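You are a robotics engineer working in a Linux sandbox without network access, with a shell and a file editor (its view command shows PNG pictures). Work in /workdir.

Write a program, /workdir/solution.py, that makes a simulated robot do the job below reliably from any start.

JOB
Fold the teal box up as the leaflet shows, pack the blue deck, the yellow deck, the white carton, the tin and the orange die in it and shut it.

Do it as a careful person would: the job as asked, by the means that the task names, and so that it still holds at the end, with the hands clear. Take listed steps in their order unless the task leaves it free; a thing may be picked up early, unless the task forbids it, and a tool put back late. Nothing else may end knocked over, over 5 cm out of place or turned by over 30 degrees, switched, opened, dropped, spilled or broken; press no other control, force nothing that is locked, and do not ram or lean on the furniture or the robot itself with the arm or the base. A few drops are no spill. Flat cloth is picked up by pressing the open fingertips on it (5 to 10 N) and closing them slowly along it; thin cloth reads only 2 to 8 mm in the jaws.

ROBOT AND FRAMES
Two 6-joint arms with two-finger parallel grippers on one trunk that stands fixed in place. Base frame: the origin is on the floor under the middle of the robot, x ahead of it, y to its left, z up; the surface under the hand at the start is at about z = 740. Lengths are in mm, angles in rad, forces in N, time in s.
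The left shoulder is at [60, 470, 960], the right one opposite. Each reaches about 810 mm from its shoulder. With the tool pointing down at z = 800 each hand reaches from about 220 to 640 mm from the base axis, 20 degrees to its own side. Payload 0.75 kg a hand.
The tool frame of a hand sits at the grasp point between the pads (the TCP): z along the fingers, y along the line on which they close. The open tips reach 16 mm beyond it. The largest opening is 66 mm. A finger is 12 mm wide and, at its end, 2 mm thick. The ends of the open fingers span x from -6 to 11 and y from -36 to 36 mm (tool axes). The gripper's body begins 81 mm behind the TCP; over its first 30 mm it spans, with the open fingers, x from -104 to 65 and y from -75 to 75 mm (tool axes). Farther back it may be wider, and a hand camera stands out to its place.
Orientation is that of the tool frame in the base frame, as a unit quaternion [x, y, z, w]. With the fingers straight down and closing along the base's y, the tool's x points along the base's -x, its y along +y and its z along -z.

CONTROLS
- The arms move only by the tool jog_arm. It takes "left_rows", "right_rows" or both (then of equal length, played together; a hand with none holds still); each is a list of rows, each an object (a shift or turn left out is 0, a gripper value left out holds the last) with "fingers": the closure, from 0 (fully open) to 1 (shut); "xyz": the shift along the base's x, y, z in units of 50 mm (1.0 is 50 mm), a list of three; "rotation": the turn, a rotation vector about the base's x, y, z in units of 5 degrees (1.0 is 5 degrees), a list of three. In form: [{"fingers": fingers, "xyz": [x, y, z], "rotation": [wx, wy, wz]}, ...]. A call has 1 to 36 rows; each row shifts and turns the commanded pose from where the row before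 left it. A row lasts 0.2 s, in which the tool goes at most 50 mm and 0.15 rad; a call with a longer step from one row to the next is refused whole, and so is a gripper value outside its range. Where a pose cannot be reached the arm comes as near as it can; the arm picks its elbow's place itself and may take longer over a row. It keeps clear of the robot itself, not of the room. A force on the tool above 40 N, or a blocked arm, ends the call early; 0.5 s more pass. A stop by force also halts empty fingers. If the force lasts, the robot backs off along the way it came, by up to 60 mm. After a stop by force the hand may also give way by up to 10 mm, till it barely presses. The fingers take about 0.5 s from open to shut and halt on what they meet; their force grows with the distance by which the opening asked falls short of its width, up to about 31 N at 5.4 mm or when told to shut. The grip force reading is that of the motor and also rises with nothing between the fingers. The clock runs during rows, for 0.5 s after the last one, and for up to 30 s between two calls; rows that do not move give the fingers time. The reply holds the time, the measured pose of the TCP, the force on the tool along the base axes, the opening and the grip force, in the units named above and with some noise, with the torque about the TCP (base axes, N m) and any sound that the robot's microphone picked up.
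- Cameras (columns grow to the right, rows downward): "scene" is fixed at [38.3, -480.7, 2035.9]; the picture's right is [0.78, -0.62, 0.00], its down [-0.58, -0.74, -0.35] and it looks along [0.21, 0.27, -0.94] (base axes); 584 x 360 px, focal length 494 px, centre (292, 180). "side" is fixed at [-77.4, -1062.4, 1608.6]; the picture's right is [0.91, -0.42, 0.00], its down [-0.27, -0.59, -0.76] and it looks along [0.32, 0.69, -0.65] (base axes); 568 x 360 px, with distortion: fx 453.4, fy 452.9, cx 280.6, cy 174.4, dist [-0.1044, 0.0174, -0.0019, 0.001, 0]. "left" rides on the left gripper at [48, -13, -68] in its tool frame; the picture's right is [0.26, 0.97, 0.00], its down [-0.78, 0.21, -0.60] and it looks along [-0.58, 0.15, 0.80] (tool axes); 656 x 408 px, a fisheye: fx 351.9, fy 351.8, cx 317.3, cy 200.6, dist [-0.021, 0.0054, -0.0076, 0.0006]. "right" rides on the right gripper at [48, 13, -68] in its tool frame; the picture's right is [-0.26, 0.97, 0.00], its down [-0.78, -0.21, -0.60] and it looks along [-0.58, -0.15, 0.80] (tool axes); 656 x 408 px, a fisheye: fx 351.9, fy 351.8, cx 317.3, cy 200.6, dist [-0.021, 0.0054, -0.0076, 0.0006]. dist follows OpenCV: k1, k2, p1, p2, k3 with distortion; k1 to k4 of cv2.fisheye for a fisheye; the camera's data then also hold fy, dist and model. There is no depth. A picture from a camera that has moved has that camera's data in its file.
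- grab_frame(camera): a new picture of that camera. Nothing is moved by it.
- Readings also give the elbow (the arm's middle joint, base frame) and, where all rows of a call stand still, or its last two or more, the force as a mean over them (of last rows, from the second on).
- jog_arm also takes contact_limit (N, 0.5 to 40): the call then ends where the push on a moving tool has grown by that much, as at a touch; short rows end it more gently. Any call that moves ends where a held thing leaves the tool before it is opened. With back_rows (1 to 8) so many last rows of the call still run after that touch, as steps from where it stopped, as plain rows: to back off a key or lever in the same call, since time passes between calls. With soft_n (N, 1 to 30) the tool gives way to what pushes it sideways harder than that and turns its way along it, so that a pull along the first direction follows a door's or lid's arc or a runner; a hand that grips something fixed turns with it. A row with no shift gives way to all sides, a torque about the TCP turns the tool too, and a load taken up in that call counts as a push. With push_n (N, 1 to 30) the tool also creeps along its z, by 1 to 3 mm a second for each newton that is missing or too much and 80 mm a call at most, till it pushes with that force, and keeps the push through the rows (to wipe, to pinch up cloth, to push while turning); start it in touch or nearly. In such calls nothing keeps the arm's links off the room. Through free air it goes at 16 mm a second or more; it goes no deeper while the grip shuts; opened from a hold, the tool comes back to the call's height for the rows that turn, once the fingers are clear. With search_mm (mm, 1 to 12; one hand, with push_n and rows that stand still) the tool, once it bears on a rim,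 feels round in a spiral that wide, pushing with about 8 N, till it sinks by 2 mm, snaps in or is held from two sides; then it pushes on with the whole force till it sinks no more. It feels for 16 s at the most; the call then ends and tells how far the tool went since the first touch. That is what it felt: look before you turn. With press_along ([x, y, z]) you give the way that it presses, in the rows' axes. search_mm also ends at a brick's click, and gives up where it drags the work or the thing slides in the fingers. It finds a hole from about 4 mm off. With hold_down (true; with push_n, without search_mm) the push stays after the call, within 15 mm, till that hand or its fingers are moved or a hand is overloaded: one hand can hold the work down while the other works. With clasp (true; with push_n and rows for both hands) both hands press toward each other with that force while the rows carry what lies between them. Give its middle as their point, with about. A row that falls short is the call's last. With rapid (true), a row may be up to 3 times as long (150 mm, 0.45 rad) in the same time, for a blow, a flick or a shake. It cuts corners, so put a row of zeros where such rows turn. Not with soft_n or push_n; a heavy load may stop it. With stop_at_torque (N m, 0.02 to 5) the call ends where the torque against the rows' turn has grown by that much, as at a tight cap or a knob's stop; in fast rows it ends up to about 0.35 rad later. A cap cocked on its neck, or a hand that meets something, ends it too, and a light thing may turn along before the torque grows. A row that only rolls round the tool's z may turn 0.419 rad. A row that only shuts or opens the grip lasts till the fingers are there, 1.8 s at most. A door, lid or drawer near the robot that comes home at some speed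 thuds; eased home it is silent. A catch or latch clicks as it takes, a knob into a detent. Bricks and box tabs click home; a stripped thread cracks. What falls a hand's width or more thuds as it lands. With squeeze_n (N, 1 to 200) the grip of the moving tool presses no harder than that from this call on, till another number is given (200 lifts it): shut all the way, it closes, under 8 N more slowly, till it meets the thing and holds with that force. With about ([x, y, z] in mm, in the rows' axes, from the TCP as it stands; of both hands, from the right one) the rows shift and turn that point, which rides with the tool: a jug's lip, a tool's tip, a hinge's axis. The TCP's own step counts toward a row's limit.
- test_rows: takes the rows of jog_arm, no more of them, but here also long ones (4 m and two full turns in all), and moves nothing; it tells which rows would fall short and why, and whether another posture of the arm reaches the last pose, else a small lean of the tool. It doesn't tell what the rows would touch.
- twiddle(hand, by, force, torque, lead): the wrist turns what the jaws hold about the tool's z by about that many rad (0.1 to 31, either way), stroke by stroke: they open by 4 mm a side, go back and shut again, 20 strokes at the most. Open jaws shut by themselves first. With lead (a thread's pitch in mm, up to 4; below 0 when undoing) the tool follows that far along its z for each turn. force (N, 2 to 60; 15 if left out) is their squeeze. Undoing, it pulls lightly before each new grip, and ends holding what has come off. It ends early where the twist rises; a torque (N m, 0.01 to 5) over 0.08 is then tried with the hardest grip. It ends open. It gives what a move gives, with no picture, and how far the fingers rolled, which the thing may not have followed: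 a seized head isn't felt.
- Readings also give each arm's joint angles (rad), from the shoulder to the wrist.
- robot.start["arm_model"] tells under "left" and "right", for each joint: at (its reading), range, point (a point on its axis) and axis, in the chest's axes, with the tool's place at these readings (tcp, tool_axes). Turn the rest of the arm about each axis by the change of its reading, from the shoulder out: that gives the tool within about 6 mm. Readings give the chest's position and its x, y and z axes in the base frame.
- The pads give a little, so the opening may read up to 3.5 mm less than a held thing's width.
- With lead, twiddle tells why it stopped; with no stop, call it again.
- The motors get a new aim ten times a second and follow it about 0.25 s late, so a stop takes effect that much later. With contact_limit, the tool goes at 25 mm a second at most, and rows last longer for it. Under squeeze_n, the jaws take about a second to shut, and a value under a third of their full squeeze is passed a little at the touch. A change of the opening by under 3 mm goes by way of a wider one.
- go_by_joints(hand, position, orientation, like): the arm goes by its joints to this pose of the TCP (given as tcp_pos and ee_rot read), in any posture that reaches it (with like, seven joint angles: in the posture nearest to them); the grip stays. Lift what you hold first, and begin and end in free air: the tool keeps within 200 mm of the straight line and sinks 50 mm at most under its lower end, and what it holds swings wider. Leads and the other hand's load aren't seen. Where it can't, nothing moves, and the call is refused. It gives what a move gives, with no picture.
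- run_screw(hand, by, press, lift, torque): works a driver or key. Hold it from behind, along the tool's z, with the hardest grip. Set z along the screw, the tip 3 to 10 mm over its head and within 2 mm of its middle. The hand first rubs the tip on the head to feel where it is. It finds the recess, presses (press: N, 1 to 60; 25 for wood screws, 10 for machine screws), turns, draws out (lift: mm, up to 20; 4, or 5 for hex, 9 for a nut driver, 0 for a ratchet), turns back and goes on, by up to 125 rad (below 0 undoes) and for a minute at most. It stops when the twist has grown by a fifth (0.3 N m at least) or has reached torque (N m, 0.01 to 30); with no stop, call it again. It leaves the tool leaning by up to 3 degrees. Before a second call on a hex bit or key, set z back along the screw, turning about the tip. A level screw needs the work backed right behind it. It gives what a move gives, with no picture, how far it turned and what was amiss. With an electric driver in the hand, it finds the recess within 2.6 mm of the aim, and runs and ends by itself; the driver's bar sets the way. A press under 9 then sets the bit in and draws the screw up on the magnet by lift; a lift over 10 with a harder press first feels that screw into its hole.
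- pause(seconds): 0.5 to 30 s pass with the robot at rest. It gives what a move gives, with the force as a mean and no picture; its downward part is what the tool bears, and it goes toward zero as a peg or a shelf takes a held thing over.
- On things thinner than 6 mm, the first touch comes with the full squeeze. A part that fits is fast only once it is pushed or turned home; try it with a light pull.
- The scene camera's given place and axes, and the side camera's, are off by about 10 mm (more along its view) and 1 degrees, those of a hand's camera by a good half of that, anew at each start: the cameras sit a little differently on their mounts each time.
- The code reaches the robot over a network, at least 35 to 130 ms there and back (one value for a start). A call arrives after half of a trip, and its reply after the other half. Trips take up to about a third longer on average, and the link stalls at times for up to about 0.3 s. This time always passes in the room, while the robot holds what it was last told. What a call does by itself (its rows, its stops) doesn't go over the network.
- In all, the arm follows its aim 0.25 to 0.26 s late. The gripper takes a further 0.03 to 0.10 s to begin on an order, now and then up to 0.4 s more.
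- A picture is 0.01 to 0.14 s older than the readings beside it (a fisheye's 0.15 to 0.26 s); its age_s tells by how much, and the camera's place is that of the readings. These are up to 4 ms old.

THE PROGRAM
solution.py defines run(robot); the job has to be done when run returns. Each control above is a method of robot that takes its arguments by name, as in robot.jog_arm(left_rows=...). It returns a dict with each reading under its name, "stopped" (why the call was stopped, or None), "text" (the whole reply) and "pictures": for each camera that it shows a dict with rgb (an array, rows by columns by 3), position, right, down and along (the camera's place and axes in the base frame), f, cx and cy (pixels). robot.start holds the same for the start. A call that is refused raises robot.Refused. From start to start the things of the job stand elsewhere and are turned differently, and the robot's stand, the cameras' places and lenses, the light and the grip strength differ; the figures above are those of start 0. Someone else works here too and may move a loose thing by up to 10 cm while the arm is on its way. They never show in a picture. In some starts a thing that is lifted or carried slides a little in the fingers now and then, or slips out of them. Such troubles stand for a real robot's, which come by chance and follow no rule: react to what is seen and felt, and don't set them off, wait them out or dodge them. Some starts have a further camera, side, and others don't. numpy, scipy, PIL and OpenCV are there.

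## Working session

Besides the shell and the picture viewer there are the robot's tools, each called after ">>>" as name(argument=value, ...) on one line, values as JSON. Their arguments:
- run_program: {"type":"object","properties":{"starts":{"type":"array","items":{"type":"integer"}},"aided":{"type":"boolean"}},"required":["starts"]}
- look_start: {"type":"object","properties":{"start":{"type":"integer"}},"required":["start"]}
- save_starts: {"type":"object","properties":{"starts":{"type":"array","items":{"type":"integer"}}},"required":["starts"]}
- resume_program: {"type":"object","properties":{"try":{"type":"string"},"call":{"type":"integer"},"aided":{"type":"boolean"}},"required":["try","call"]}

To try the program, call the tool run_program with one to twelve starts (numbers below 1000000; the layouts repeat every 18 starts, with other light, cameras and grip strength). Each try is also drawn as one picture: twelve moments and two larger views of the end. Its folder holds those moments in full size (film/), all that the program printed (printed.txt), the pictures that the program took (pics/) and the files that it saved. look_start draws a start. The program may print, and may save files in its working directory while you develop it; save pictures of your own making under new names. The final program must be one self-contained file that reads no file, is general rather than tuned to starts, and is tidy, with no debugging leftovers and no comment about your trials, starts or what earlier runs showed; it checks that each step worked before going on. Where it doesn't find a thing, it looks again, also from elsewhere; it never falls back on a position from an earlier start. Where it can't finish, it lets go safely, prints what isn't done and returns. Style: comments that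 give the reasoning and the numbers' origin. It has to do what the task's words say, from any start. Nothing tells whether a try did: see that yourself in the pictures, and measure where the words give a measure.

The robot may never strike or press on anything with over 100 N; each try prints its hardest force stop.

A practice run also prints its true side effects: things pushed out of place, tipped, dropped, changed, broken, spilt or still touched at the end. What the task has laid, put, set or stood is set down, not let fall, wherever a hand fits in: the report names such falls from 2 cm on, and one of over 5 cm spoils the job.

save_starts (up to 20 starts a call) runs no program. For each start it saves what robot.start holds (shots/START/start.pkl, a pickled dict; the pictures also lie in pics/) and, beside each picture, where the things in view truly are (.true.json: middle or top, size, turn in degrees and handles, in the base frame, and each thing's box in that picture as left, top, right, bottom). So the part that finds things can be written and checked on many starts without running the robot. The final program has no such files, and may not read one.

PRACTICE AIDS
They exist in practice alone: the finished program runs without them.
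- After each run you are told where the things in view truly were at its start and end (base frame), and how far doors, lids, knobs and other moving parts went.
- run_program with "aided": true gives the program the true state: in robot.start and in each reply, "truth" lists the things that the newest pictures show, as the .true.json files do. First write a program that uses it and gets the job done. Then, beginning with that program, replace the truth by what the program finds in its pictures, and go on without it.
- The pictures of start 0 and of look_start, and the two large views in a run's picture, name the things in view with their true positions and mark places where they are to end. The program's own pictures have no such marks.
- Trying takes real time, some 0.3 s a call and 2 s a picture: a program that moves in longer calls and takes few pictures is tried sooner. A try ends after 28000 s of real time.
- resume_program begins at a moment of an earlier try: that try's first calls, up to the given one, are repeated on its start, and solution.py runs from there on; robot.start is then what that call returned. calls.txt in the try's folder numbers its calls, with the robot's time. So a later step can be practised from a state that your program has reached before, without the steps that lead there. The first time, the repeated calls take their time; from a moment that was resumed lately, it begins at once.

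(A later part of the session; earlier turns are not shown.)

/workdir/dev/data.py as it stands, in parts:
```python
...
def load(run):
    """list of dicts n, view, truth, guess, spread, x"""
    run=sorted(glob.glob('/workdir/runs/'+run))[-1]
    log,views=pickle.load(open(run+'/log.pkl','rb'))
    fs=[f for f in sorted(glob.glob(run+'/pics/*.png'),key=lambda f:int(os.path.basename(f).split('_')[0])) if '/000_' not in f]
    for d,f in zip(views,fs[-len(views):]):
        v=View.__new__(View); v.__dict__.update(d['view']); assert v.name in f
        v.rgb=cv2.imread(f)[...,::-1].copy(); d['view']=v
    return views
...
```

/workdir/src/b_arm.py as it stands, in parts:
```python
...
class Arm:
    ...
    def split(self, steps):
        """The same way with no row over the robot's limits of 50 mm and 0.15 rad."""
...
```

```bash
cd /workdir; cat src/d_box.py | sed -n 1,60p; cat src/c_rig.py | sed -n 1,100p; grep -l "click" runs/*/printed.txt runs/*/trace.txt 2>/dev/null | tr '\n' ' '
```

```text
# ---------------------------------------------------------------- the box

CARD = 2.5                    # the card's thickness
MID = TABLE + CARD / 2
SIDE_X, END_Y, WALL = 96.5, 81.5, 43.0     # the floor's half sizes, and the walls' height
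EAR_Y, TOP_Y, INNER_Y, LID_Y, FLAP_Y, WING_X = 78.3, 124.5, 131.5, -124.6, -277.6, 92.0


def _mirrored(half):
    return half + [(-x, y) for x, y in reversed(half)]


def _panels():
    """name -> (parent, point on the crease, its axis, outline), as the blank lies flat. The
    box's x runs across it, its y toward the wall that rolls over. A positive angle folds up."""
    panels = {
        "floor": (None, None, None, _mirrored([(SIDE_X, END_Y), (SIDE_X, -END_Y)])),
        "front": ("floor", (0, END_Y), EX, _mirrored([(97.5, TOP_Y), (97.5, END_Y)])),
        "top": ("front", (0, TOP_Y), EX, _mirrored([(93.7, INNER_Y), (93.7, TOP_Y)])),
        "inner": ("top", (0, INNER_Y), EX, _mirrored([(90.4, 171), (93.7, INNER_Y)])),
        "back": ("floor", (0, -END_Y), -EX, _mirrored([(97.5, -END_Y), (97.5, LID_Y)])),
        "lid": ("back", (0, LID_Y), -EX, _mirrored([(WING_X, LID_Y), (WING_X, FLAP_Y)])),
        "flap": ("lid", (0, FLAP_Y), -EX, _mirrored([(87.8, FLAP_Y), (76.2, -311.7)])),
    }
    for s in (1, -1):
        def flip(outline):
            return [(s * x, y) for x, y in outline][::s]
        panels[f"side{s}"] = ("floor", (s * SIDE_X, 0), -s * EY, flip(
            [(SIDE_X, EAR_Y), (139.5, EAR_Y), (139.5, -EAR_Y), (SIDE_X, -EAR_Y)]))
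        panels[f"front ear{s}"] = (f"side{s}", (0, EAR_Y), EX, flip(
            [(99.3, 132.8), (126.8, 132.8), (137.4, 113.6), (137.4, EAR_Y), (99.3, EAR_Y)]))
        panels[f"back ear{s}"] = (f"side{s}", (0, -EAR_Y), -EX, flip(
            [(99.3, -EAR_Y), (137.8, -EAR_Y), (137.8, -106.3), (128.2, -125.3), (99.3, -125.3)]))
        panels[f"wing{s}"] = ("lid", (s * WING_X, 0), -s * EY, flip(
            [(WING_X, -129), (105, -134), (118, -148.5), (128.1, -168), (128.1, -256.5), (WING_X, -269.6)]))
    return panels


PANELS = _panels()


class Box:
    """The box's place on the table and the angles of its creases (degrees)."""

    def __init__(self, x, y, yaw):
        self.x, self.y, self.yaw = x, y, yaw
        self.angle = {name: 0.0 for name in PANELS}

    @property
    def place(self):
        return vec(self.x, self.y, self.yaw)

    @property
    def R(self):
        return turn(EZ, self.yaw)

    def at(self, x, y, z=0.0):
        """World place of a point given in the box's axes, z from the table."""


class Rig:
    """The robot: both arms and the cameras."""

    def __init__(self, robot):
        self.robot = robot
        self.arms = {h: Arm(h, robot.start) for h in HANDS}
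        self.scene_shift = np.zeros(6)
        self.clicks = 0
        for h, arm in self.arms.items():
            view = View(h, robot.start["pictures"][h])
            arm.camera_at = arm.read_R.T @ (view.pos - arm.read_tcp) - TIP
            arm.camera_axes = view.R @ arm.read_R
            calibrate_mount(arm, view)

    def call(self, name, **args):
        reply = getattr(self.robot, name)(**args)
        if "left_tcp_pos" in reply:
            for arm in self.arms.values():
                arm.read(reply)
        self.clicks += reply["text"].partition("heard:")[2].partition("\n")[0].count("click")
        return reply

    def play(self, plans, loaded=False, **options):
        """Runs planned rows (hand -> steps). Returns why the robot stopped, if it did. Card that
        leaves the fingers ends a call too; the rows then go on, unless the hand is loaded."""
        while True:
            plans = {h: self.arms[h].split(steps) for h, steps in plans.items()}
            count = max(len(steps) for steps in plans.values())
            plans = {h: steps + steps[-1:] * (count - len(steps)) for h, steps in plans.items()}
            rows = {h + "_rows": self.arms[h].rows(steps[:36]) for h, steps in plans.items()}
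            reply = self.call("jog_arm", **rows, **options)
            why = reply["stopped"] or ("fell short" if "short" in reply["text"] else None)
            for h, steps in plans.items():
                self.arms[h].step = steps[:36][-1]
            if why:
                self.after_stop([h for h in HANDS if h not in plans])
            done = 36
            if why and "held thing" in why and not loaded:
                done = max(min(int(re.search(r"row (\d+)", why + " row 1").group(1)), count - 1), 1)
            elif why:
                return why
            if done >= count:
                return None
            plans = {h: steps[done:] for h, steps in plans.items()}

    def after_stop(self, idle):
        """A stop makes the poses that the robot reads its commands, for both hands. A hand
        that was holding the work down has to take up its push again."""
        holds = {h: [self.arms[h].step] for h in idle if self.arms[h].push.any()}
        for arm in self.arms.values():
            arm.step = arm.q.copy(), np.zeros(6), arm.opening_asked, np.zeros(3)
        if holds:
            self.play(holds)

    def move(self, hand, poses, begin=None, rest=1, **options):
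        steps = self.arms[hand].plan(poses, begin)
        return self.play({hand: steps + steps[-1:] * rest}, **options)

    def go(self, hand, poses, within=None):
        """A move through free air, corrected till the fingertips are so near their aim."""
        arm = self.arms[hand]
        self.move(hand, poses)
        arm.settle()
        end = poses[-1]
        for _ in range(4 if within else 0):
            if np.linalg.norm(arm.p - end.p) < within:
                break
            # The joints' friction acts alike only when the hand comes in the same way again.
            self.move(hand, [Pose(end.p + 12 * unit(poses[-2].p - end.p), end.R, step=12), end])
            arm.settle(1.0)

    def travel(self, hand, poses, clear=75.0, within=None):
        """Goes to the first pose by way of the joints, with the tips so far over the table, and
        then on through the others."""
        arm, first = self.arms[hand], poses[0]
        a, b = arm.true_q, arm.postures(first)
        if b is None:
            raise Failed(f"the {hand} arm can't reach {first.p.round()}")
        count = int(np.abs(b - a).max() / 0.3) + 1
        way = []
        for s in np.arange(count + 1) / count:
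            p, R, _ = arm.fk(arm.raised(a + s * (b - a), TABLE + clear))
            way.append(Pose(p, R, first.opening if s else None, step=45))
        self.go(hand, way + poses, within)

    def look(self, name):
        view = View(name, self.call("grab_frame", camera=name)["pictures"][name])
        if name in HANDS:
            arm = self.arms[name]
            view.tips, view.tool, view.opening = arm.p, arm.R, arm.opening
            view.pos, view.R = arm.p + arm.R @ arm.camera_at, arm.camera_axes @ arm.R.T
        else:
            view.move(self.scene_shift)
        view.balls = [ball for hand, arm in self.arms.items() if hand != name for ball in arm.balls()]
        return view


def finger_edges(opening, side):
runs/050_start2/printed.txt runs/051_start2/printed.txt runs/065_start7/trace.txt 
```

```bash
cd /workdir; cat src/b_arm.py; cat dev/show.py
```

```text
# ---------------------------------------------------------------- arms

TIP = vec(4.0, 0.0, 16.0)     # middle of the fingers' end edges in the tool frame
TIP_HALF = 5.3                # half the length of such an edge
OPEN = 66.0
# Per joint: the lag that friction leaves behind the command (rad), the droop for each
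# metre of the wrist's lever (rad), and the stiffness (N m per rad).
PLAY = vec(5.5, 11.3, 9.0, 3.5, 3.0, 7.0) * 1e-3
DROOP = vec(0.0, -0.045, -0.05, 0.0, 0.0, 0.0)
STIFF = vec(200.0, 270.0, 270.0, 100.0, 100.0, 50.0)


class Pose:
    """Where the fingertips are to go: place, axes, opening, push (N) and mm a row."""

    def __init__(self, p, R, opening=None, push=(0, 0, 0), step=30.0):
        self.p, self.R, self.opening = np.array(p, float), R, opening
        self.push, self.step = np.array(push, float), step

    def clears_stand(self):
        """Whether the gripper's body and the wrist keep off the robot's own stand."""
        corners = [(x, y * s, -97) for x, y in ((-104, 20), (-40, 75), (10, 75), (65, 25)) for s in (-1, 1)]
        body, wrist = self.p + np.array(corners) @ self.R.T, self.p - 216 * self.R[:, 2]
        return np.all((body[:, 0] > 186) | (body[:, 2] > 885)) and (wrist[0] > 198 or wrist[2] > 960)


class Arm:
    """One arm. Poses are those of the fingertips, and true ones as far as pictures tell."""

    def __init__(self, name, start):
        model = start["arm_model"][name]
        self.name = name
        self.joints = [i for i, (low, high) in enumerate(model["range"]) if high > low]
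        chest = np.array(start["chest position"], float)
        self.zero = np.array(model["at"])[self.joints]
        self.limits = np.array(model["range"])[self.joints]
        self.points = np.array(model["point"])[self.joints] + chest
        self.axes = np.array([unit(model["axis"][i]) for i in self.joints])
        self.R0 = Rotation.from_matrix(np.array(model["tool_axes"]).T).as_matrix()
        self.p0 = np.array(model["tcp"]) + chest + self.R0 @ TIP
        self.shoulder = self.points[1]
        self.offset = np.zeros(6)     # true joint angles less the read ones
        self.slack = np.zeros(6)      # where each joint's command stands within its play
        self.push = np.zeros(3)
        self.opening_asked = OPEN
        self.camera_at = self.camera_axes = None
        self.read(start)
        self.order = self.q - self.droop(self.q)

    def chain(self, q):
        """Place and axes of the fingertips, and each joint's place and axis."""
        R, t = np.eye(3), np.zeros(3)
        axes, points = np.empty((6, 3)), np.empty((6, 3))
        for i in range(6):
            axes[i], points[i] = R @ self.axes[i], R @ self.points[i] + t
            R = R @ exp_rot(self.axes[i] * (q[i] - self.zero[i]))
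            t = points[i] - R @ self.points[i]
        return R @ self.p0 + t, R @ self.R0, points, axes

    def fk(self, q):
        """Place and axes of the fingertips, and the Jacobian (mm and rad for each rad)."""
        p, R, points, axes = self.chain(q)
        return p, R, np.vstack([np.cross(axes, p - points).T, axes.T])

    def balls(self):
        """Centres and radii of balls that hold the arm."""
        p, R, points, _ = self.chain(self.true_q)
        hand = [((0, s * (self.opening / 2 + d / 4), -d), 9 + d / 3) for s in (1, -1) for d in (0, 10, 25, 45, 70)]
        hand += [((x, y, -112), 38) for x, y in ((-80, 0), (-40, 0), (0, 0), (45, 0), (0, 50), (0, -50))]
        links = np.linspace([points[1], points[2], p - 216 * R[:, 2]], [points[2], p - 216 * R[:, 2], p - 130 * R[:, 2]], 9)
        return [(p + R @ c, r) for c, r in hand] + [(c, 65) for c in links.reshape(-1, 3)]

    def ik(self, p, R, q):
        """Joint angles near q for a pose, or None where it is out of reach."""
        q = np.array(q, float)
        for _ in range(60):
            p1, R1, J = self.fk(q)
            e = np.r_[p - p1, 200 * log_rot(R @ R1.T)]
            if np.abs(e).max() < 0.01:
                return q
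            J[3:] *= 200
            d = np.linalg.solve(J.T @ J + 9 * np.eye(6), J.T @ e)
            q += d * min(1.0, 0.4 / np.abs(d).max())
        return None

    def droop(self, q):
        p, R, J = self.fk(q)
        return DROOP * (J[2] - np.cross(J[3:].T, 216 * R[:, 2])[:, 2]) / 1000

    def read(self, reply):
        n = self.name
        self.read_R = Rotation.from_quat(reply[n + "_ee_rot"]).as_matrix()
        self.read_tcp = np.array(reply[n + "_tcp_pos"], float)
        q = np.array(reply[n + "_joint angles"])[self.joints]
        fine = self.ik(self.read_tcp + self.read_R @ TIP, self.read_R, q)
        self.q = q if fine is None else fine
        self.opening = reply[n + "_opening"]
        self.force = np.array(reply[n + "_wrist_force"], float)
        self.grip = reply[n + "_grasp_force"]

    @property
    def step(self):
        """What the arm was last told."""
        return self.order, self.slack, self.opening_asked, self.push

    @step.setter
    def step(self, step):
        self.order, self.slack, self.opening_asked, self.push = step

    @property
    def true_q(self):
        return self.q + self.offset

    @property
    def p(self):
        return self.fk(self.true_q)[0]

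    @property
    def R(self):
        return self.fk(self.true_q)[1]

    def give(self, q, push):
        """How far the command has to lie beyond q for the fingertips to push so."""
        return self.fk(q)[2][:3].T @ push / 1000 / STIFF

    def plan(self, poses, begin=None, q=None, margin=0.0):
        """Per row: the joints' command, their slack, the opening and the push."""
        if q is None:
            q = self.true_q if begin is None else self.ik(begin.p, begin.R, self.true_q)
        if q is None:
            raise Failed(f"the {self.name} arm can't reach {begin.p.round()}")
        p, R, _ = self.fk(q)
        slack, opening, push, steps = self.slack, self.opening_asked, self.push, []
        for to in poses:
            w = log_rot(to.R @ R.T)
            wanted = opening if to.opening is None else to.opening
            # The TCP and the wrist sweep farther than the tips in a turn.
            n = int(np.ceil(max(np.linalg.norm(to.p - p) / to.step, 1,
                                np.linalg.norm(w) / min(0.11, 0.02 * to.step))))
            for s in np.arange(1, n + 1) / n:
                q1 = self.ik(p + s * (to.p - p), exp_rot(s * w) @ R, q)
                if q1 is None or not self.within(q1 - self.offset, margin):
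                    raise Failed(f"the {self.name} arm can't reach {to.p.round()}")
                # A joint that reverses first has to cross its play.
                slack = np.clip(slack + 8 * (q1 - q), -PLAY, PLAY)
                q, f = q1, push + s * (to.push - push)
                order = q - self.offset - self.droop(q) + slack + self.give(q, f)
                steps.append((order, slack, opening + s * (wanted - opening), f))
            p, R, opening, push = to.p, to.R, wanted, to.push
        return steps

    def split(self, steps):
        """The same way with no row over the robot's limits of 50 mm and 0.15 rad."""
        short, before = [], self.order
        for order, *others in steps:
            (p, R, _), (p1, R1, _) = self.fk(before), self.fk(order)
            n = int(max(np.linalg.norm(p1 - R1 @ TIP - p + R @ TIP) / 48, np.linalg.norm(log_rot(R1 @ R.T)) / 0.145)) + 1
            short += [(before + (order - before) * (k + 1) / n, *others) for k in range(n)]
            before = order
        return short

    def postures(self, pose):
        """The joint angles, with the elbow up and the wrist not flipped, that reach a pose."""
        d = pose.p - self.shoulder
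        for roll in (-2.0, 0.0, 2.0):
            q = self.ik(pose.p, pose.R, np.r_[self.heading(d), 0.3, 1.4, 0.0, 1.4, roll])
            if q is not None and abs(q[3]) < 1.9:
                q[5] = wrap(q[5], 2 * np.pi)
                if self.within(q - self.offset):
                    return q
        return None

    def raised(self, q, z):
        """The posture with the tips brought up to z, or as far toward it as the arm allows."""
        p, R, _ = self.fk(q)
        for rise in np.linspace(0, z - p[2], 7)[1:] if z > p[2] else ():
            q1 = self.ik(p + rise * EZ, R, q)
            if q1 is None or not self.within(q1 - self.offset, 0.08):
                break
            q = q1
        return q

    def heading(self, d):
        ahead = self.p0 - self.shoulder
        return self.zero[0] + self.axes[0, 2] * wrap(np.arctan2(d[1], d[0]) - np.arctan2(ahead[1], ahead[0]), 2 * np.pi)

    def reaches(self, poses, margin=0.02):
        """Whether the arm can get to the first pose and go on from there through the others."""
        q = self.postures(poses[0])
        try:
            return (q is not None and all(p.clears_stand() for p in poses)
                    and bool(self.plan([Pose(p.p, p.R, step=60) for p in poses], q=q, margin=margin)))
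        except Failed:
            return False

    def within(self, q, margin=0.0):
        """Whether the elbow and the wrist are well bent, and no joint is at its end."""
        return q[2] > 0.4 + 2 * margin and q[4] > 0.17 + margin and np.all(
            (q > self.limits[:, 0] + 0.04 + margin) & (q < self.limits[:, 1] - 0.04 - margin))

    def rows(self, steps):
        p, R, _ = self.fk(self.order)
        rows = []
        for order, _, opening, _ in steps:
            p1, R1, _ = self.fk(order)
            rows.append({"xyz": (((p1 - R1 @ TIP) - (p - R @ TIP)) / 50).tolist(),
                         "rotation": (np.degrees(log_rot(R1 @ R.T)) / 5).tolist(),
                         "fingers": float(np.clip(1 - opening / OPEN, 0, 1))})
            p, R = p1, R1
        return rows

    def settle(self, gain=0.8):
        """In free air the joints tell where the command must stand. Rows are steps from there."""
        self.order = self.order + gain * (self.q - self.droop(self.true_q) + self.slack + self.give(self.true_q, self.push) - self.order)
import sys,glob,cv2,numpy as np,os
# show.py run [n1 n2 ...|-k for last k] 
run=sorted(glob.glob('/workdir/runs/'+sys.argv[1]+'*'))[-1] if sys.argv[1]!='L' else sorted(glob.glob('/workdir/runs/*'))[-1]
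fs=sorted(glob.glob(run+'/pics/*.png'),key=lambda f:int(os.path.basename(f).split('_')[0])); fs=[f for f in fs if '/000_' not in f]
a=sys.argv[2:]; cols=3
if a and a[0].startswith('c'): cols=int(a[0][1:]); a=a[1:]
if not a: print([os.path.basename(f)[:-4] for f in fs]); sys.exit()
if a[0].startswith('-'): fs=fs[int(a[0]):]
else: fs=[fs[int(i)] for i in a]
ims=[]
for f in fs:
    im=cv2.imread(f)
    if 'left' in f or 'right' in f: im=cv2.rotate(im,cv2.ROTATE_180)
    im=(255*(im/255.)**0.75).astype(np.uint8)
    im=cv2.resize(im,(656,408),interpolation=cv2.INTER_CUBIC); cv2.putText(im,os.path.basename(f)[:-4],(4,18),0,.6,(0,255,255),2); ims.append(im)
cols=min(cols,len(ims))
while len(ims)%cols: ims.append(ims[0]*0)
g=np.vstack([np.hstack(ims[i:i+cols]) for i in range(0,len(ims),cols)])
if g.shape[1]>1600: g=cv2.resize(g,None,fx=1600/g.shape[1],fy=1600/g.shape[1],interpolation=cv2.INTER_AREA)
cv2.imwrite('/tmp/a.png',g)
```

```bash
cd /workdir; cat > dev/pic.py <<'E'
# pic.py run callno... : pictures taken at those calls
import sys,glob,cv2,numpy as np,os,pickle
ims=[]
for a in sys.argv[1:]:
    if 'start' in a:
        run=glob.glob('/workdir/runs/'+a)[0]; log,views=pickle.load(open(run+'/log.pkl','rb'))
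        fs=sorted(glob.glob(run+'/pics/*.png'),key=lambda f:int(os.path.basename(f).split('_')[0])); fs=[f for f in fs if '/000_' not in f]
        fs=fs[len(fs)-len(views):]; continue
    i=min(range(len(views)),key=lambda i:abs(views[i]['n']-int(a))); f=fs[i]
    im=cv2.imread(f)
    if 'left' in f or 'right' in f: im=cv2.rotate(im,cv2.ROTATE_180)
    im=(255*(im/255.)**0.75).astype(np.uint8)
    im=cv2.resize(im,(656,408),interpolation=cv2.INTER_CUBIC); cv2.putText(im,run[-10:]+' '+str(views[i]['n']),(4,18),0,.6,(0,255,255),2); ims.append(im)
cols=min(3 if len(ims)!=4 else 2,len(ims))
while len(ims)%cols: ims.append(ims[0]*0)
g=np.vstack([np.hstack(ims[i:i+cols]) for i in range(0,len(ims),cols)])
if g.shape[1]>1600: g=cv2.resize(g,None,fx=1600/g.shape[1],fy=1600/g.shape[1],interpolation=cv2.INTER_AREA)
cv2.imwrite('/tmp/a.png',g)
E
python3 dev/pic.py 065_start2 204 208 210 065_start7 184 190 192; grep -v "^$" runs/051_start2/printed.txt | cut -c1-200 | tail -20;  grep -v "^$" runs/050_start2/printed.txt | cut -c1-200 | tail -20
```

```text
[199r -78,-42,24 o2 F6,4,-5 | 391,-120 0 be-=155]
[201r -58,-75,72 o30 F0,0,-2 | 390,-122 0 be-=92 be+=64]
[208r 80,-39,20 o3 F-10,-5,3 | 390,-122 0 be+=155]
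[210r 61,-76,69 o30 F-1,1,-1 | 389,-123 -1 s+=92 be+=92]
== back_ears 211
[219l -45,80,43 o8 F0,1,-2 | 405,-110 0 T=82]
[223r -36,-302,44 o66 F-1,0,3 | 406,-112 0]
[226r -36,-268,31 o66 F2,-1,-2 | 404,-105 0 L=3]
[228r -31,-216,157 o66 F0,-2,-3 | 405,-106 0 L=13]
[231r -28,-9,184 o66 F-3,-2,0 | 405,-106 0 L=34]
[233r -33,-238,251 o66 F0,-1,-2 | 406,-107 1]
== raise_lid 233
(1, 22)   !! 234  ['right hand out of reach, approached as far as the arm can: row 7 (row 7: the arm is stretched; short by 4.0 mm and 0.017 rad)']
[237r 111,-167,138 o49 F7,1,0 | 406,-107 1 L=15]
[241r 75,-164,142 o0 F3,1,-1 | 406,-108 1]
[243r 93,-161,215 o24 F1,0,-1 | 407,-108 1]
(1, 30)   !! 247  ["right hand out of reach, approached as far as the arm can: row 4 (row 4: the arm can't take that pose from this posture; short by 5.0 mm and 0.0 rad)"]
  !! 248  ["right hand out of reach, approached as far as the arm can: row 1 (row 1: the arm can't take that pose from this posture; short by 18.0 mm and 0.087 ra"]
[249r -105,-178,148 o50 F-1,-2,0 | 409,-107 2]
FAILED the right arm can't reach [ 299. -270.  882.]
[167l -48,79,52 o60 F-1,4,3 | 388,-120 -2 F=87 fe+=92]
[169l -48,67,39 o57 F-2,2,5 | 388,-120 -2 I=10 fe-=90 T=62 F=90 fe+=98]
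[171l -51,68,1 o30 F0,3,6 | 388,-120 -2 I=54 T=97 fe+=90]
[173l -51,73,1 o21 F3,-7,-2 | 388,-120 -2 I=82 T=83]
[176l -52,79,1 o10 F1,-3,0 | 389,-119 -1 I=100 T=80]
  !! 177  ['heard: click, click']
[178l -52,80,2 o9 F0,1,-3 | 389,-118 -1]
[180l -54,81,85 o40 F3,-4,-1 | 389,-118 -1]
[183l -46,79,43 o0 F-4,6,22 | 389,-118 -1 I=92 T=87]
[185l -47,79,73 o0 F0,0,-1 | 388,-117 -1]
[189r -79,-24,112 o46 F2,2,-14 | 416,-101 -1]
== roll_over 189
[197l -99,26,41 o2 F3,-3,-4 | 410,-91 -1]
[201r -36,-303,41 o66 F-2,0,2 | 410,-91 -2]
[204r -36,-269,31 o66 F2,-1,-2 | 415,-93 -1 L=3]
[206r -34,-214,157 o66 F0,-1,-3 | 415,-94 -1 L=40]
[209r -35,15,186 o66 F-3,-3,0 | 416,-95 -1]
[211r -34,-196,254 o66 F0,1,-1 | 416,-95 -1]
== raise_lid 211
FAILED the right hand can't reach its work
```

View /tmp/a.png

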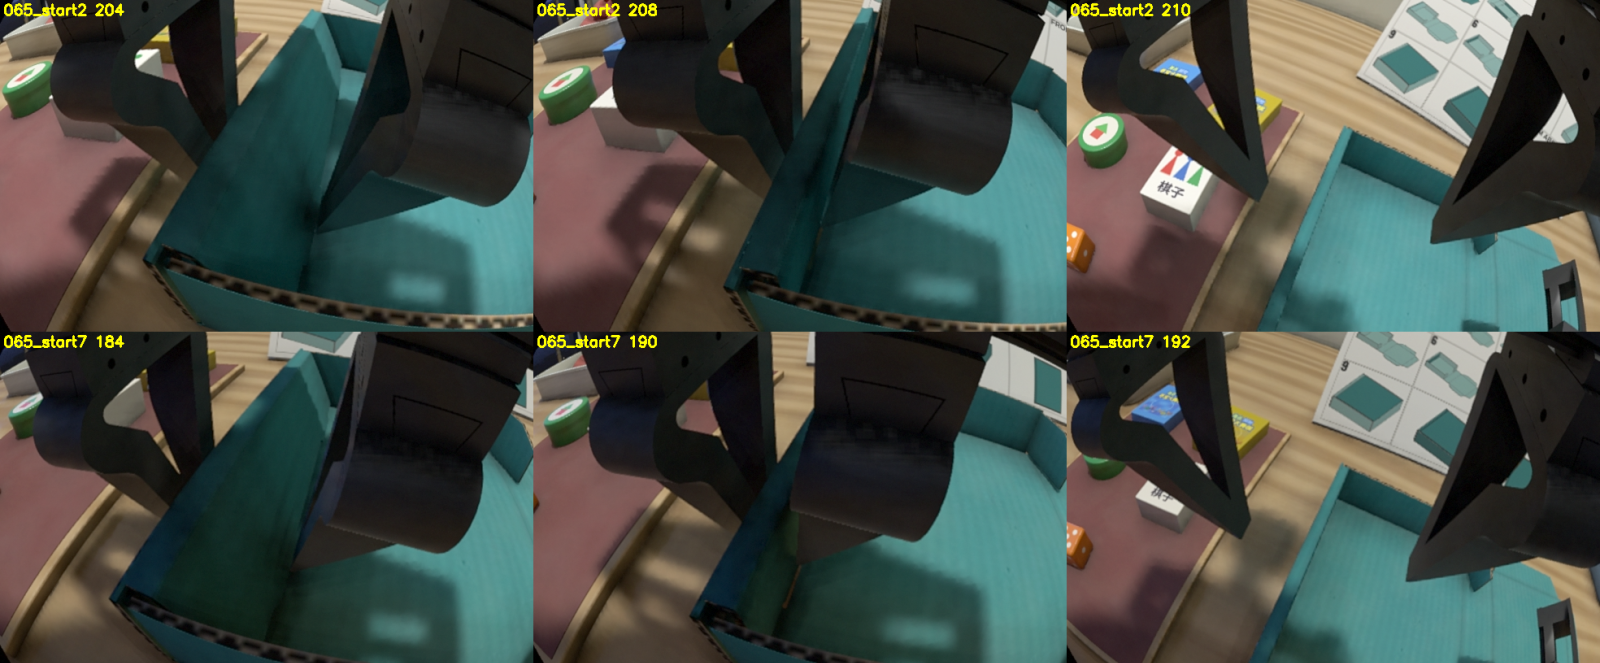

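```bash
cd /workdir; cat > dev/calls.py <<'E'
import sys,glob,pickle,numpy as np
from scipy.spatial.transform import Rotation as Ro
np.set_printoptions(suppress=True, linewidth=200, precision=1)
run=glob.glob('/workdir/runs/'+sys.argv[1]+'*')[-1]; L=pickle.load(open(run+'/log.pkl','rb')); L=L[0] if isinstance(L,tuple) else L
hs=sys.argv[4:] or ['left','right']
for n,name,k,r in L:
    if int(sys.argv[2])<=n<=int(sys.argv[3]) and name!='grab_frame':
        o=[]
        for h in hs:
            R=Ro.from_quat(r[h+'_ee_rot']).as_matrix(); p=np.array(r[h+'_tcp_pos'])+R@[4,0,16]
            o+=[h[0],len(k.get(h+'_rows',[])),p,'z',np.degrees(R[:2,2]),'F',np.array(r[h+'_wrist_force']),'o%.1f g%.1f'%(r[h+'_opening'],r[h+'_grasp_force'])]
        print(n,*o,k.get('squeeze_n',''),(r['stopped'] or '')[:40])
E
python3 dev/calls.py 065_start2 198 209; echo; python3 dev/calls.py 065_start0 157 168; echo;  python3 dev/calls.py 065_start7 180 191
```

```text
198 l 7 [344.9 -42.9 796.7] z [  9.3 -41.1] F [-2.4  4.2  1.6] o59.9 g0.1 r 0 [ 292.5 -157.4  754.7] z [ 1.5 28.3] F [-3.5 -6.6 22.7] o2.1 g24.7  
199 l 6 [344.2 -53.7 783.2] z [  9.6 -38.4] F [-0.5  1.   5.3] o56.4 g0.7 r 0 [ 292.6 -157.3  754.7] z [ 1.5 28.3] F [-2.9 -5.7 22.3] o2.1 g24.8 25 
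201 l 20 [340.8 -51.2 746.6] z [ 8.8 -0.4] F [-2.   3.9  1.7] o28.5 g1.7 r 0 [ 292.7 -156.8  754.9] z [ 1.4 28.2] F [-0.9  0.3  1.4] o2.1 g24.9  stopped in row 20 (left hand): the held 
202 l 0 [340.8 -51.1 746.7] z [ 8.8 -0.4] F [-0.9  4.1  1. ] o28.8 g2.6 r 1 [ 293.2 -156.7  754.8] z [ 1.4 28. ] F [-2.1 -3.7 14. ] o2.1 g25.1  
203 l 1 [340.8 -51.2 746.8] z [ 8.8 -0.4] F [-2.7  4.2  0.8] o29.2 g2.7 r 0 [ 293.2 -156.7  754.8] z [ 1.6 28. ] F [-2.7 -3.3 14.1] o2.1 g25.3  
205 l 5 [345.  -48.7 749.3] z [ 9.  -1.1] F [ 2.8 -3.5 -6.9] o21.0 g13.7 r 0 [ 294.  -156.7  754.7] z [ 1.7 27.9] F [-2.3 -3.5 13.6] o2.1 g25.3 200 
206 l 7 [345.  -43.6 749.2] z [ 9.  -0.8] F [ 5.  -4.8 -4.6] o10.7 g5.7 r 0 [ 294.1 -156.8  754.7] z [ 1.8 27.9] F [-2.4 -4.4 14. ] o1.9 g25.2  
207 l 6 [343.5 -41.8 749.6] z [ 8.8 -0.3] F [ 2.5  0.6 -7.5] o8.5 g18.1 r 0 [ 293.9 -156.5  754.8] z [ 1.6 27.9] F [-2.8 -5.3 14.5] o1.9 g24.6  
209 l 11 [344.3 -49.2 858.6] z [  9.5 -17. ] F [ 2.7 -5.6  0.1] o65.9 g0.1 r 0 [ 293.8 -156.3  754.6] z [ 1.7 27.8] F [-1.7 -3.3 12.5] o1.9 g24.8  

157 l 8 [330.5 -44.1 789.2] z [  7.9 -40.7] F [-1.4  4.2  2.8] o59.6 g0.1 r 0 [ 297.  -158.1  755.5] z [ 2.2 28.4] F [-2.4 -5.6 21.2] o1.9 g31.2  
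158 l 6 [330.3 -52.6 774. ] z [  7.9 -37.3] F [-1.5  3.1  4.8] o56.0 g0.7 r 0 [ 297.  -158.   755.5] z [ 2.2 28.4] F [-2.7 -5.  21. ] o1.9 g30.8 25 
160 l 20 [338.2 -46.7 742.5] z [9.9 2.2] F [ 0.4 -0.3  2. ] o30.2 g5.4 r 0 [ 297.3 -157.8  755.7] z [ 2.2 28.5] F [ 0.1 -0.4  3.4] o1.9 g30.7  stopped in row 20 (left hand): the held 
161 l 0 [338.5 -46.5 742.6] z [9.9 2.3] F [ 1.  -0.7  0.7] o29.5 g8.4 r 1 [ 297.7 -157.7  755.8] z [ 2.1 28.4] F [-1.8 -2.8 12.2] o1.9 g31.3  
162 l 1 [338.  -46.1 743.3] z [9.8 2.5] F [-1.1  6.8 -2.4] o29.4 g6.8 r 0 [ 297.4 -157.7  755.8] z [ 2.1 28.4] F [-2.1 -1.9 12.7] o1.9 g31.0  
164 l 6 [340.7 -42.9 746.6] z [9.8 2.2] F [ 1.1 -1.7 -7.4] o19.7 g13.2 r 0 [ 298.2 -158.   756. ] z [ 2.2 28.4] F [-2.4 -2.6 13.1] o1.9 g31.5 200 
165 l 6 [341.5 -38.7 746.9] z [10.2  2. ] F [ 3.9 -3.  -6.6] o10.8 g10.8 r 0 [ 298.2 -158.2  755.9] z [ 2.2 28.4] F [-2.  -4.7 13.2] o1.9 g31.0  
166 l 6 [340.  -37.2 747.3] z [9.7 2.4] F [ 0.4  2.4 -8.3] o8.7 g16.4 r 0 [ 298.  -158.1  756. ] z [ 2.2 28.5] F [-2.7 -2.6 14.9] o1.9 g31.0  
168 l 10 [337.4 -41.8 856. ] z [ 10.  -13.9] F [ 2.7 -5.2 -0.5] o65.9 g0.1 r 0 [ 297.7 -157.8  755.7] z [ 2.2 28.4] F [-2.  -1.9 11.4] o1.9 g31.3  

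180 l 8 [353.2 -20.4 799.5] z [  9.3 -42.4] F [-1.6  4.8  1.8] o59.3 g0.1 r 0 [ 305.1 -137.3  757.6] z [ 3.7 28.7] F [-2.2 -5.9 21.9] o1.9 g33.0  
181 l 6 [351.  -28.5 783.6] z [  8.5 -38.9] F [-1.7  3.9  5.3] o56.7 g0.6 r 0 [ 305.2 -137.2  757.5] z [ 3.7 28.7] F [-2.7 -5.4 21.2] o1.9 g32.5 25 
183 l 20 [348.5 -17.2 744.8] z [7.1 1.7] F [-2.   5.1  7. ] o28.7 g2.1 r 0 [ 305.5 -137.1  757.5] z [ 3.7 28.7] F [-2.2 -6.1 20.5] o1.9 g33.0  
185 l 5 [349.7 -13.1 746. ] z [7.1 1. ] F [ 2.6 -3.6 -2.2] o19.6 g11.3 r 0 [ 305.6 -137.   757.5] z [ 3.6 28.7] F [-2.9 -5.6 21.1] o1.9 g32.9 200 
186 l 6 [349.1  -8.2 745.9] z [7.  1.4] F [ 0.  -0.7  1.2] o10.4 g2.2 r 0 [ 306.1 -137.   757.8] z [ 3.8 28.8] F [ 0.1 -0.3  2.5] o1.9 g32.7  stopped in row 6 (left hand): the held t
187 l 0 [348.8  -7.6 746. ] z [6.9 1.4] F [-1.6  1.7 -1.4] o8.9 g18.5 r 1 [ 306.4 -137.   757.8] z [ 3.8 28.6] F [-2.7 -3.8 14.4] o1.9 g33.0  
188 l 1 [349.2  -7.5 746.4] z [7.1 1.7] F [ 2.6  0.3 -6.4] o8.5 g15.2 r 0 [ 306.4 -136.9  757.8] z [ 3.7 28.5] F [-3.9 -5.7 16.1] o1.9 g32.5  
189 l 6 [350.9  -8.3 750.1] z [7.2 1.3] F [-1.3  6.9 -3.9] o8.4 g20.2 r 0 [ 307.  -136.8  758. ] z [ 3.8 28.6] F [-3.3 -7.5 17.7] o2.0 g33.0  
191 l 11 [351.1 -13.7 855.7] z [  7.9 -15.2] F [ 2.4 -4.6 -1.3] o65.9 g0.1 r 0 [ 307.1 -136.6  757.7] z [ 3.9 28.5] F [-2.2 -3.8 14.1] o2.0 g32.7  
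```

```bash
cd /workdir; for d in runs/064_*; do echo $d $(ls -l --time-style=full-iso $d/*.pkl $d/film.png | awk '{print substr($7,1,8)}'); done; for d in runs/065_start7; do ls -l --time-style=full-iso $d/*.pkl | awk '{print substr($7,1,8), $9}' | sort; done
```

```text
runs/064_start0 00:23:49 00:24:17 00:00:00 00:24:17
runs/064_start1 00:22:06 00:24:17 00:00:00 00:24:17
runs/064_start11 00:21:49 00:23:46 00:00:00 00:23:46
runs/064_start14 00:22:50 00:24:37 00:00:00 00:24:37
runs/064_start15 00:23:51 00:25:45 00:00:00 00:25:45
runs/064_start16 00:25:55 00:27:40 00:00:00 00:27:40
runs/064_start17 00:23:48 00:24:46 00:00:00 00:24:46
runs/064_start3 00:22:40 00:24:27 00:00:00 00:24:27
runs/064_start4 00:22:59 00:24:51 00:00:00 00:24:51
runs/064_start5 00:22:44 00:23:12 00:00:00 00:23:12
runs/064_start6 00:21:50 00:22:54 00:00:00 00:22:54
runs/064_start8 00:22:00 00:24:05 00:00:00 00:24:05
00:38:44 runs/065_start7/ck_calibrate.pkl
00:45:48 runs/065_start7/ck_side_walls.pkl
00:49:41 runs/065_start7/ck_ears.pkl
00:52:40 runs/065_start7/ck_front_wall.pkl
00:54:58 runs/065_start7/ck_back_ears.pkl
00:56:23 runs/065_start7/ck_raise_lid.pkl
01:01:29 runs/065_start7/ck_wings.pkl
01:02:11 runs/065_start7/ck_flap.pkl
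01:02:30 runs/065_start7/ck_set_down.pkl
01:05:25 runs/065_start7/ck_pack.pkl
01:07:26 runs/065_start7/ck_shut.pkl
01:07:26 runs/065_start7/log.pkl
```

```bash
cd /workdir; cat src/e_see.py | sed -n 1,235p
```

```text
# ---------------------------------------------------------------- seeing

# Two hulls round a finger, from its tip: tool x, distance from the pad, tool z.
FINGER = ([(6.5, -1, 1.5), (-6.5, -1, 1.5), (6.5, 3, 1.5), (-22, 0, -75), (14, 21, -40), (20, 0, -80), (-22, 20, -75)],
          [(x, *yz) for x in (-22, 20) for yz in ((12, -48), (31, -46), (43, -57), (50, -100), (3, -100))])


def disc(radius):
    return cv2.getStructuringElement(cv2.MORPH_ELLIPSE, (2 * radius + 1,) * 2)


def opened(mask, radius):
    return cv2.morphologyEx(mask.astype(np.uint8), cv2.MORPH_OPEN, disc(radius)) > 0


def grown(mask, radius):
    return cv2.dilate(mask.astype(np.uint8), disc(radius)) > 0


def outlines(mask):
    return cv2.findContours(mask.astype(np.uint8), cv2.RETR_EXTERNAL, cv2.CHAIN_APPROX_SIMPLE)[0]


class Sight:
    """A picture's colours. Ratios of the channels are the same in light and shadow: green is
    log(G / R), blue is log(B / G). A colour cast shifts them by about 0.1."""

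    def __init__(self, view):
        self.view = view
        smooth = cv2.GaussianBlur(view.rgb.astype(np.float32), (0, 0), 0.8)
        self.light = smooth.max(2)
        self.green, self.blue = np.moveaxis(np.diff(np.log(smooth + 8), axis=2), 2, 0)
        too_blue, too_yellow = self.blue - 0.45 * np.maximum(self.green, 0.3) - 0.08, -0.17 - self.blue
        self.tealness = self.green - 2 * np.maximum(np.maximum(too_blue, too_yellow), 0)
        robot = np.zeros(self.light.shape, np.uint8)
        for side in (-1, 1) if view.tips is not None else ():
            for hull in FINGER:
                corners = (np.array(hull) + [0, view.opening / 2, 0]) * [1, side, 1] @ view.tool.T + view.tips
                points = np.linspace(corners[:, None], corners[None], 8).reshape(-1, 3)
                cv2.fillConvexPoly(robot, cv2.convexHull(view.project(points).astype(np.int32)), 1)
        arms = np.zeros_like(robot)
        for centre, radius in view.balls:
            d = centre - view.pos
            if unit(d) @ view.R[2] > 0.2:
                cv2.circle(arms, view.project(centre)[0].astype(int).tolist(), int(1.15 * view.f[0] * radius / np.linalg.norm(d)), 1, -1)
        # The arms are grey: what is coloured shows between their parts.
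        grey = (np.abs(self.green) < 0.3) & (np.abs(self.blue - 0.08) < 0.25)
        self.hidden = (robot > 0) | (arms > 0) & grown(opened(grey, 1), 3)
        self.teal = (self.tealness > 0.33) & ~self.hidden

    def at(self, mask, uv, outside=False):
        u, v = np.round(np.moveaxis(uv, -1, 0)).astype(int)
        inside = (u > 1) & (v > 1) & (u < mask.shape[1] - 2) & (v < mask.shape[0] - 2)
        return np.where(inside, mask[v * inside, u * inside], outside)

    def edges(self, level, strength):
        """Where the level drops most steeply, and in which direction."""
        du, dv = (cv2.Sobel(cv2.GaussianBlur(level, (0, 0), 0.7), cv2.CV_32F, *d) / 8 for d in ((1, 0), (0, 1)))
        ridge = cv2.Canny(*((d * 100 / strength).astype(np.int16) for d in (du, dv)), 60, 100, L2gradient=True)
        v, u = np.nonzero((ridge > 0) & ~self.hidden)
        slope = np.hypot(du, dv)
        normals = -np.column_stack([du[v, u], dv[v, u]]) / slope[v, u, None]
        uv, steps = np.column_stack([u, v]), vec(-1, 0, 1)
        at = peak(np.nan_to_num(sample(slope, uv[:, None] + normals[:, None] * steps[:, None])), steps)[0]
        return uv + normals * at[:, None], normals


class Outline:
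    """Points along the panels' edges, and the means to tell which of them a camera sees."""

    def __init__(self):
        self.names = list(PANELS)
        shapes = [np.array(p[3], float) for p in PANELS.values()]
        self.sides, rows = [], []
        for k, shape in enumerate(shapes):
            d = np.roll(shape, -1, 0) - shape
            normals = np.column_stack([-d[:, 1], d[:, 0]]) / np.linalg.norm(d, axis=1)[:, None]
            self.sides.append((normals.T, (normals * shape).sum(1)))
            for corner, side, n in zip(shape, d, normals):
                count = max(round(np.linalg.norm(side) / 5), 1)
                for p in corner + side * (np.arange(count)[:, None] + 0.5) / count:
                    crease = any(j != k and cv2.pointPolygonTest(other.astype(np.float32), tuple(p + 0.3 * n), False) > 0
                                 and (PANELS[self.names[j]][0] == self.names[k] or PANELS[self.names[k]][0] == self.names[j])
                                 for j, other in enumerate(shapes))
                    tab = 4.3 * (abs(p[1] - 171) < 0.1 and 37 < abs(p[0]) < 69)
                    rows.append([k, p[0], p[1] + tab, 0, *n, 0, 0, 0, CARD / 2, not crease, np.linalg.norm(side) / count])
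        for s in (1, -1):
            # A slot in the floor shows as a strip that is not teal, just as a cut edge does.
            rows += [[0, s * x, 76, CARD / 2, 0, 1, 0, 0, 2.2, 0, 2, 5] for x in range(38, 69, 5)]
            rows.append([0, s * 53.2, 76, CARD / 2, 1, 0, 0, 18.2, 0, 0, 2, 4])
        rows = np.array(rows)
        self.owner, self.points, self.normals = rows[:, 0].astype(int), rows[:, 1:4], rows[:, 4:7]
        self.widths, self.cut, self.slot, self.length = rows[:, 7:10], rows[:, 10] > 0, rows[:, 10] > 1, rows[:, 11]
        self.moves = np.eye(len(shapes), dtype=bool)     # [panel, crease that carries it]
        for k, name in enumerate(self.names[1:], 1):
            self.moves[k] |= self.moves[self.names.index(PANELS[name][0])]

    def depth(self, frames, eye, points):
        """How far beyond each point the ray from the eye first meets card (below 0: before it)."""
        nearest = np.full(len(points), np.inf)
        for (R, t), (normals, offsets) in zip(frames, self.sides):
            start, d = (eye - t) @ R, (points - eye) @ R
            s = -start[2] / (d[:, 2] + 1e-12)
            hit = (s > 0) & np.all((start[:2] + s[:, None] * d[:, :2]) @ normals < offsets, axis=1)
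            nearest = np.where(hit, np.minimum(nearest, s), nearest)
        return (nearest - 1) * np.linalg.norm(points - eye, axis=1)

    def borders(self, frames, eye):
        """Where teal is to end as seen from the eye: at the box's silhouette, and on both sides of
        the brown cut edges. Gives the places, the way out of the teal, the panels and lengths."""
        R, t = (np.array(a)[self.owner] for a in zip(*frames))
        p, n, width = (np.einsum("nij,nj->ni", R, a) for a in (self.points, self.normals, self.widths))
        p = p + t
        distance = np.linalg.norm(p - eye, axis=1)
        across = np.cross(np.cross(n, R[:, :, 2]), (p - eye) / distance[:, None])
        slant = np.linalg.norm(across, axis=1)
        across /= slant[:, None] + 1e-9
        half = np.where(self.cut, np.abs((across * width).sum(1)), CARD / 2)[:, None]
        brown = self.cut & (self.slot | (((eye - p) * n).sum(1) > 0)) & (half[:, 0] > distance / 600)
        free, one, other = self.depth(frames, eye, np.vstack([p, p + (half + 2.5) * across, p - (half + 2.5) * across])).reshape(3, -1)
        parts = []
        for s, this, that in ((1, one, other), (-1, other, one)):
            ok = (free > -4) & (this < np.inf) & (brown | (that == np.inf)) & (slant > 0.2)
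            parts.append(((p + s * np.where(brown, 1, -1)[:, None] * half * across)[ok], -s * across[ok],
                          self.owner[ok], (self.length * slant / distance)[ok]))
        return [np.concatenate(a) for a in zip(*parts)]


OUTLINE = Outline()
CREASES = OUTLINE.names[1:]


class BoxFit:
    """Lays the box's model over the teal borders of a picture. The unknowns are x, y and yaw, the
    hand's error in height and lean, and the creases' angles (mm and degrees)."""

    def __init__(self, sight, box, spread):
        self.sight, self.view, self.spread = sight, sight.view, spread
        self.guess = np.r_[box.x, box.y, box.yaw, 0, 0, 0, [box.angle[n] for n in CREASES]]
        self.pivot = box.at(0, 0) if self.view.tips is None else self.view.tips
        uv, normals = sight.edges(np.clip(sight.tealness, -0.1, 0.6), 0.05)
        ok = sight.at(sight.teal, uv - 2.5 * normals) & (sight.at(sight.tealness, uv + 1.5 * normals) < 0.38)
        self.uv, self.normals = uv[ok], normals[ok]
        self.trees = {}

    @staticmethod
    def box(x):
        return Box(*x[:3]).bent(dict(zip(CREASES, x[6:])))

    def borders(self, x):
        """The model's borders that are in view: their pixels, their normals in the picture, their
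        lengths in pixels, their panels, and how far each unknown moves them along the normal."""
        frames, lean = list(self.box(x).frames().values()), exp_rot(np.radians([x[4], x[5], 0]))
        p, out, owner, length = OUTLINE.borders(frames, (self.view.pos - self.pivot) @ lean + self.pivot - x[3] * EZ)
        q = (p + x[3] * EZ - self.pivot) @ lean.T + self.pivot
        uv = self.view.project(q)
        ok = ~self.sight.at(self.sight.hidden, uv, True)
        p, q, uv, out, owner, length = (a[ok] for a in (p, q, uv, out, owner, length))
        lens = np.stack([self.view.project(q + e) - uv for e in lean.T], 2)
        normals = np.einsum("nij,nj->ni", lens, out)
        normals /= np.linalg.norm(normals, axis=1)[:, None] + 1e-9
        pull = np.einsum("ni,nij->nj", normals, lens)
        J = np.zeros((len(p), len(x)))
        J[:, [0, 1, 3]] = pull
        J[:, 2] = np.radians(np.cross(p - [x[0], x[1], 0], pull)[:, 2])
        J[:, 4:6] = np.radians(np.cross(p - self.pivot, pull)[:, :2])
        for j, name in enumerate(CREASES, 1):
            (R, t), (_, point, axis, _) = frames[j], PANELS[name]
            J[:, 5 + j] = np.radians(np.cross(p - R @ vec(*point, 0) - t, pull) @ (R @ axis)) * OUTLINE.moves[owner, j]
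        return uv, normals, length * self.view.f[0], owner, J

    def match(self, uv, normals, reach):
        """How far each border lies beyond the picture's nearest one that faces the same way."""
        if reach not in self.trees:
            self.trees[reach] = cKDTree(np.hstack([self.uv, 1.6 * reach * self.normals]))
        far, k = self.trees[reach].query(np.hstack([uv, 1.6 * reach * normals]))
        return ((uv - self.uv[k]) * normals).sum(1), far < 1.3 * reach

    def settle(self, x, reaches):
        for reach in reaches:
            uv, normals, length, _, J = self.borders(x)
            error, near = self.match(uv, normals, reach)
            # Neighbouring points err alike, so each 40 px of border count as one measurement.
            weight = near * length / 40 / ((0.25 * reach) ** 2 + error ** 2)
            self.information = J.T @ (J * weight[:, None]) + np.diag(self.spread ** -2.0)
            x = x - np.linalg.solve(self.information, J.T @ (weight * error) + (x - self.guess) / self.spread ** 2)
        return x

    def score(self, x):
        """The picture's borders that the model explains, less the model's that the picture lacks
        (both in pixels), less a fine for unlikely values."""
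        uv, normals, length, _, _ = self.borders(x)
        if not len(uv):
            return -np.inf
        error, near = self.match(uv, normals, 5)
        far, k = cKDTree(np.hstack([uv, 20 * normals])).query(np.hstack([self.uv, 20 * self.normals]))
        off = ((self.uv - uv[k]) * normals[k]).sum(1)
        explained = (far < length[k] / 2 + 9) / (1 + (off / 2) ** 4)
        return explained.sum() - 0.5 * length @ (1 - near / (1 + (error / 3) ** 4)) - 6 * np.sum(((x - self.guess) / self.spread) ** 2)

    @property
    def good(self):
        return self.share > 0.6 and self.found > 300

    def solve(self, hints=()):
        self.x, self.doubt, self.share, self.found = self.guess, self.spread, 0.0, 0.0
        if len(self.uv) < 100:
            return self
        coarse, fine = (40, 28, 20, 14, 10, 7, 5), (14, 10, 7, 5, 5)
        scatter = np.random.default_rng(0).normal(size=(int(min(self.spread[0], 20)), len(self.guess)))
        starts = [self.guess, *(self.guess + scatter * self.spread * (np.arange(len(self.guess)) < 3))]
        starts += [np.r_[hint, self.guess[3:]] for hint in hints]
        x = max([self.settle(self.guess, fine)] + [self.settle(s, coarse) for s in starts], key=self.score)
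        for k in 6 + np.argsort(-self.spread[6:])[:np.sum(self.spread[6:] > 5)]:
            angles = self.guess[k] + np.arange(-2.5 * self.spread[k], 2.5 * self.spread[k] + 1, 9)
            # A wrong angle may have drawn the whole box aside, so each is tried from the guess too.
            tries = [self.settle(np.r_[base[:k], a, base[k + 1:]], (20, *fine))
                     for a in angles if -5 < a < 150 for base in (x, self.guess)]
            x = max([x] + tries, key=self.score)
        self.x = self.settle(x, (5, 4, 3, 3))
        self.doubt = np.sqrt(np.diag(np.linalg.inv(self.information)))
        uv, normals, length, _, _ = self.borders(self.x)
        error, near = self.match(uv, normals, 5)
        self.found = length @ (near & (np.abs(error) < 3))
        self.share = self.found / (length.sum() + 1e-9)
        return self


class Sighting:
    """What a fit to the flat blank tells about the arm that took the picture."""

    def __init__(self, arm, fit):
        self.arm, self.q, self.fit = arm, arm.q.copy(), fit
```

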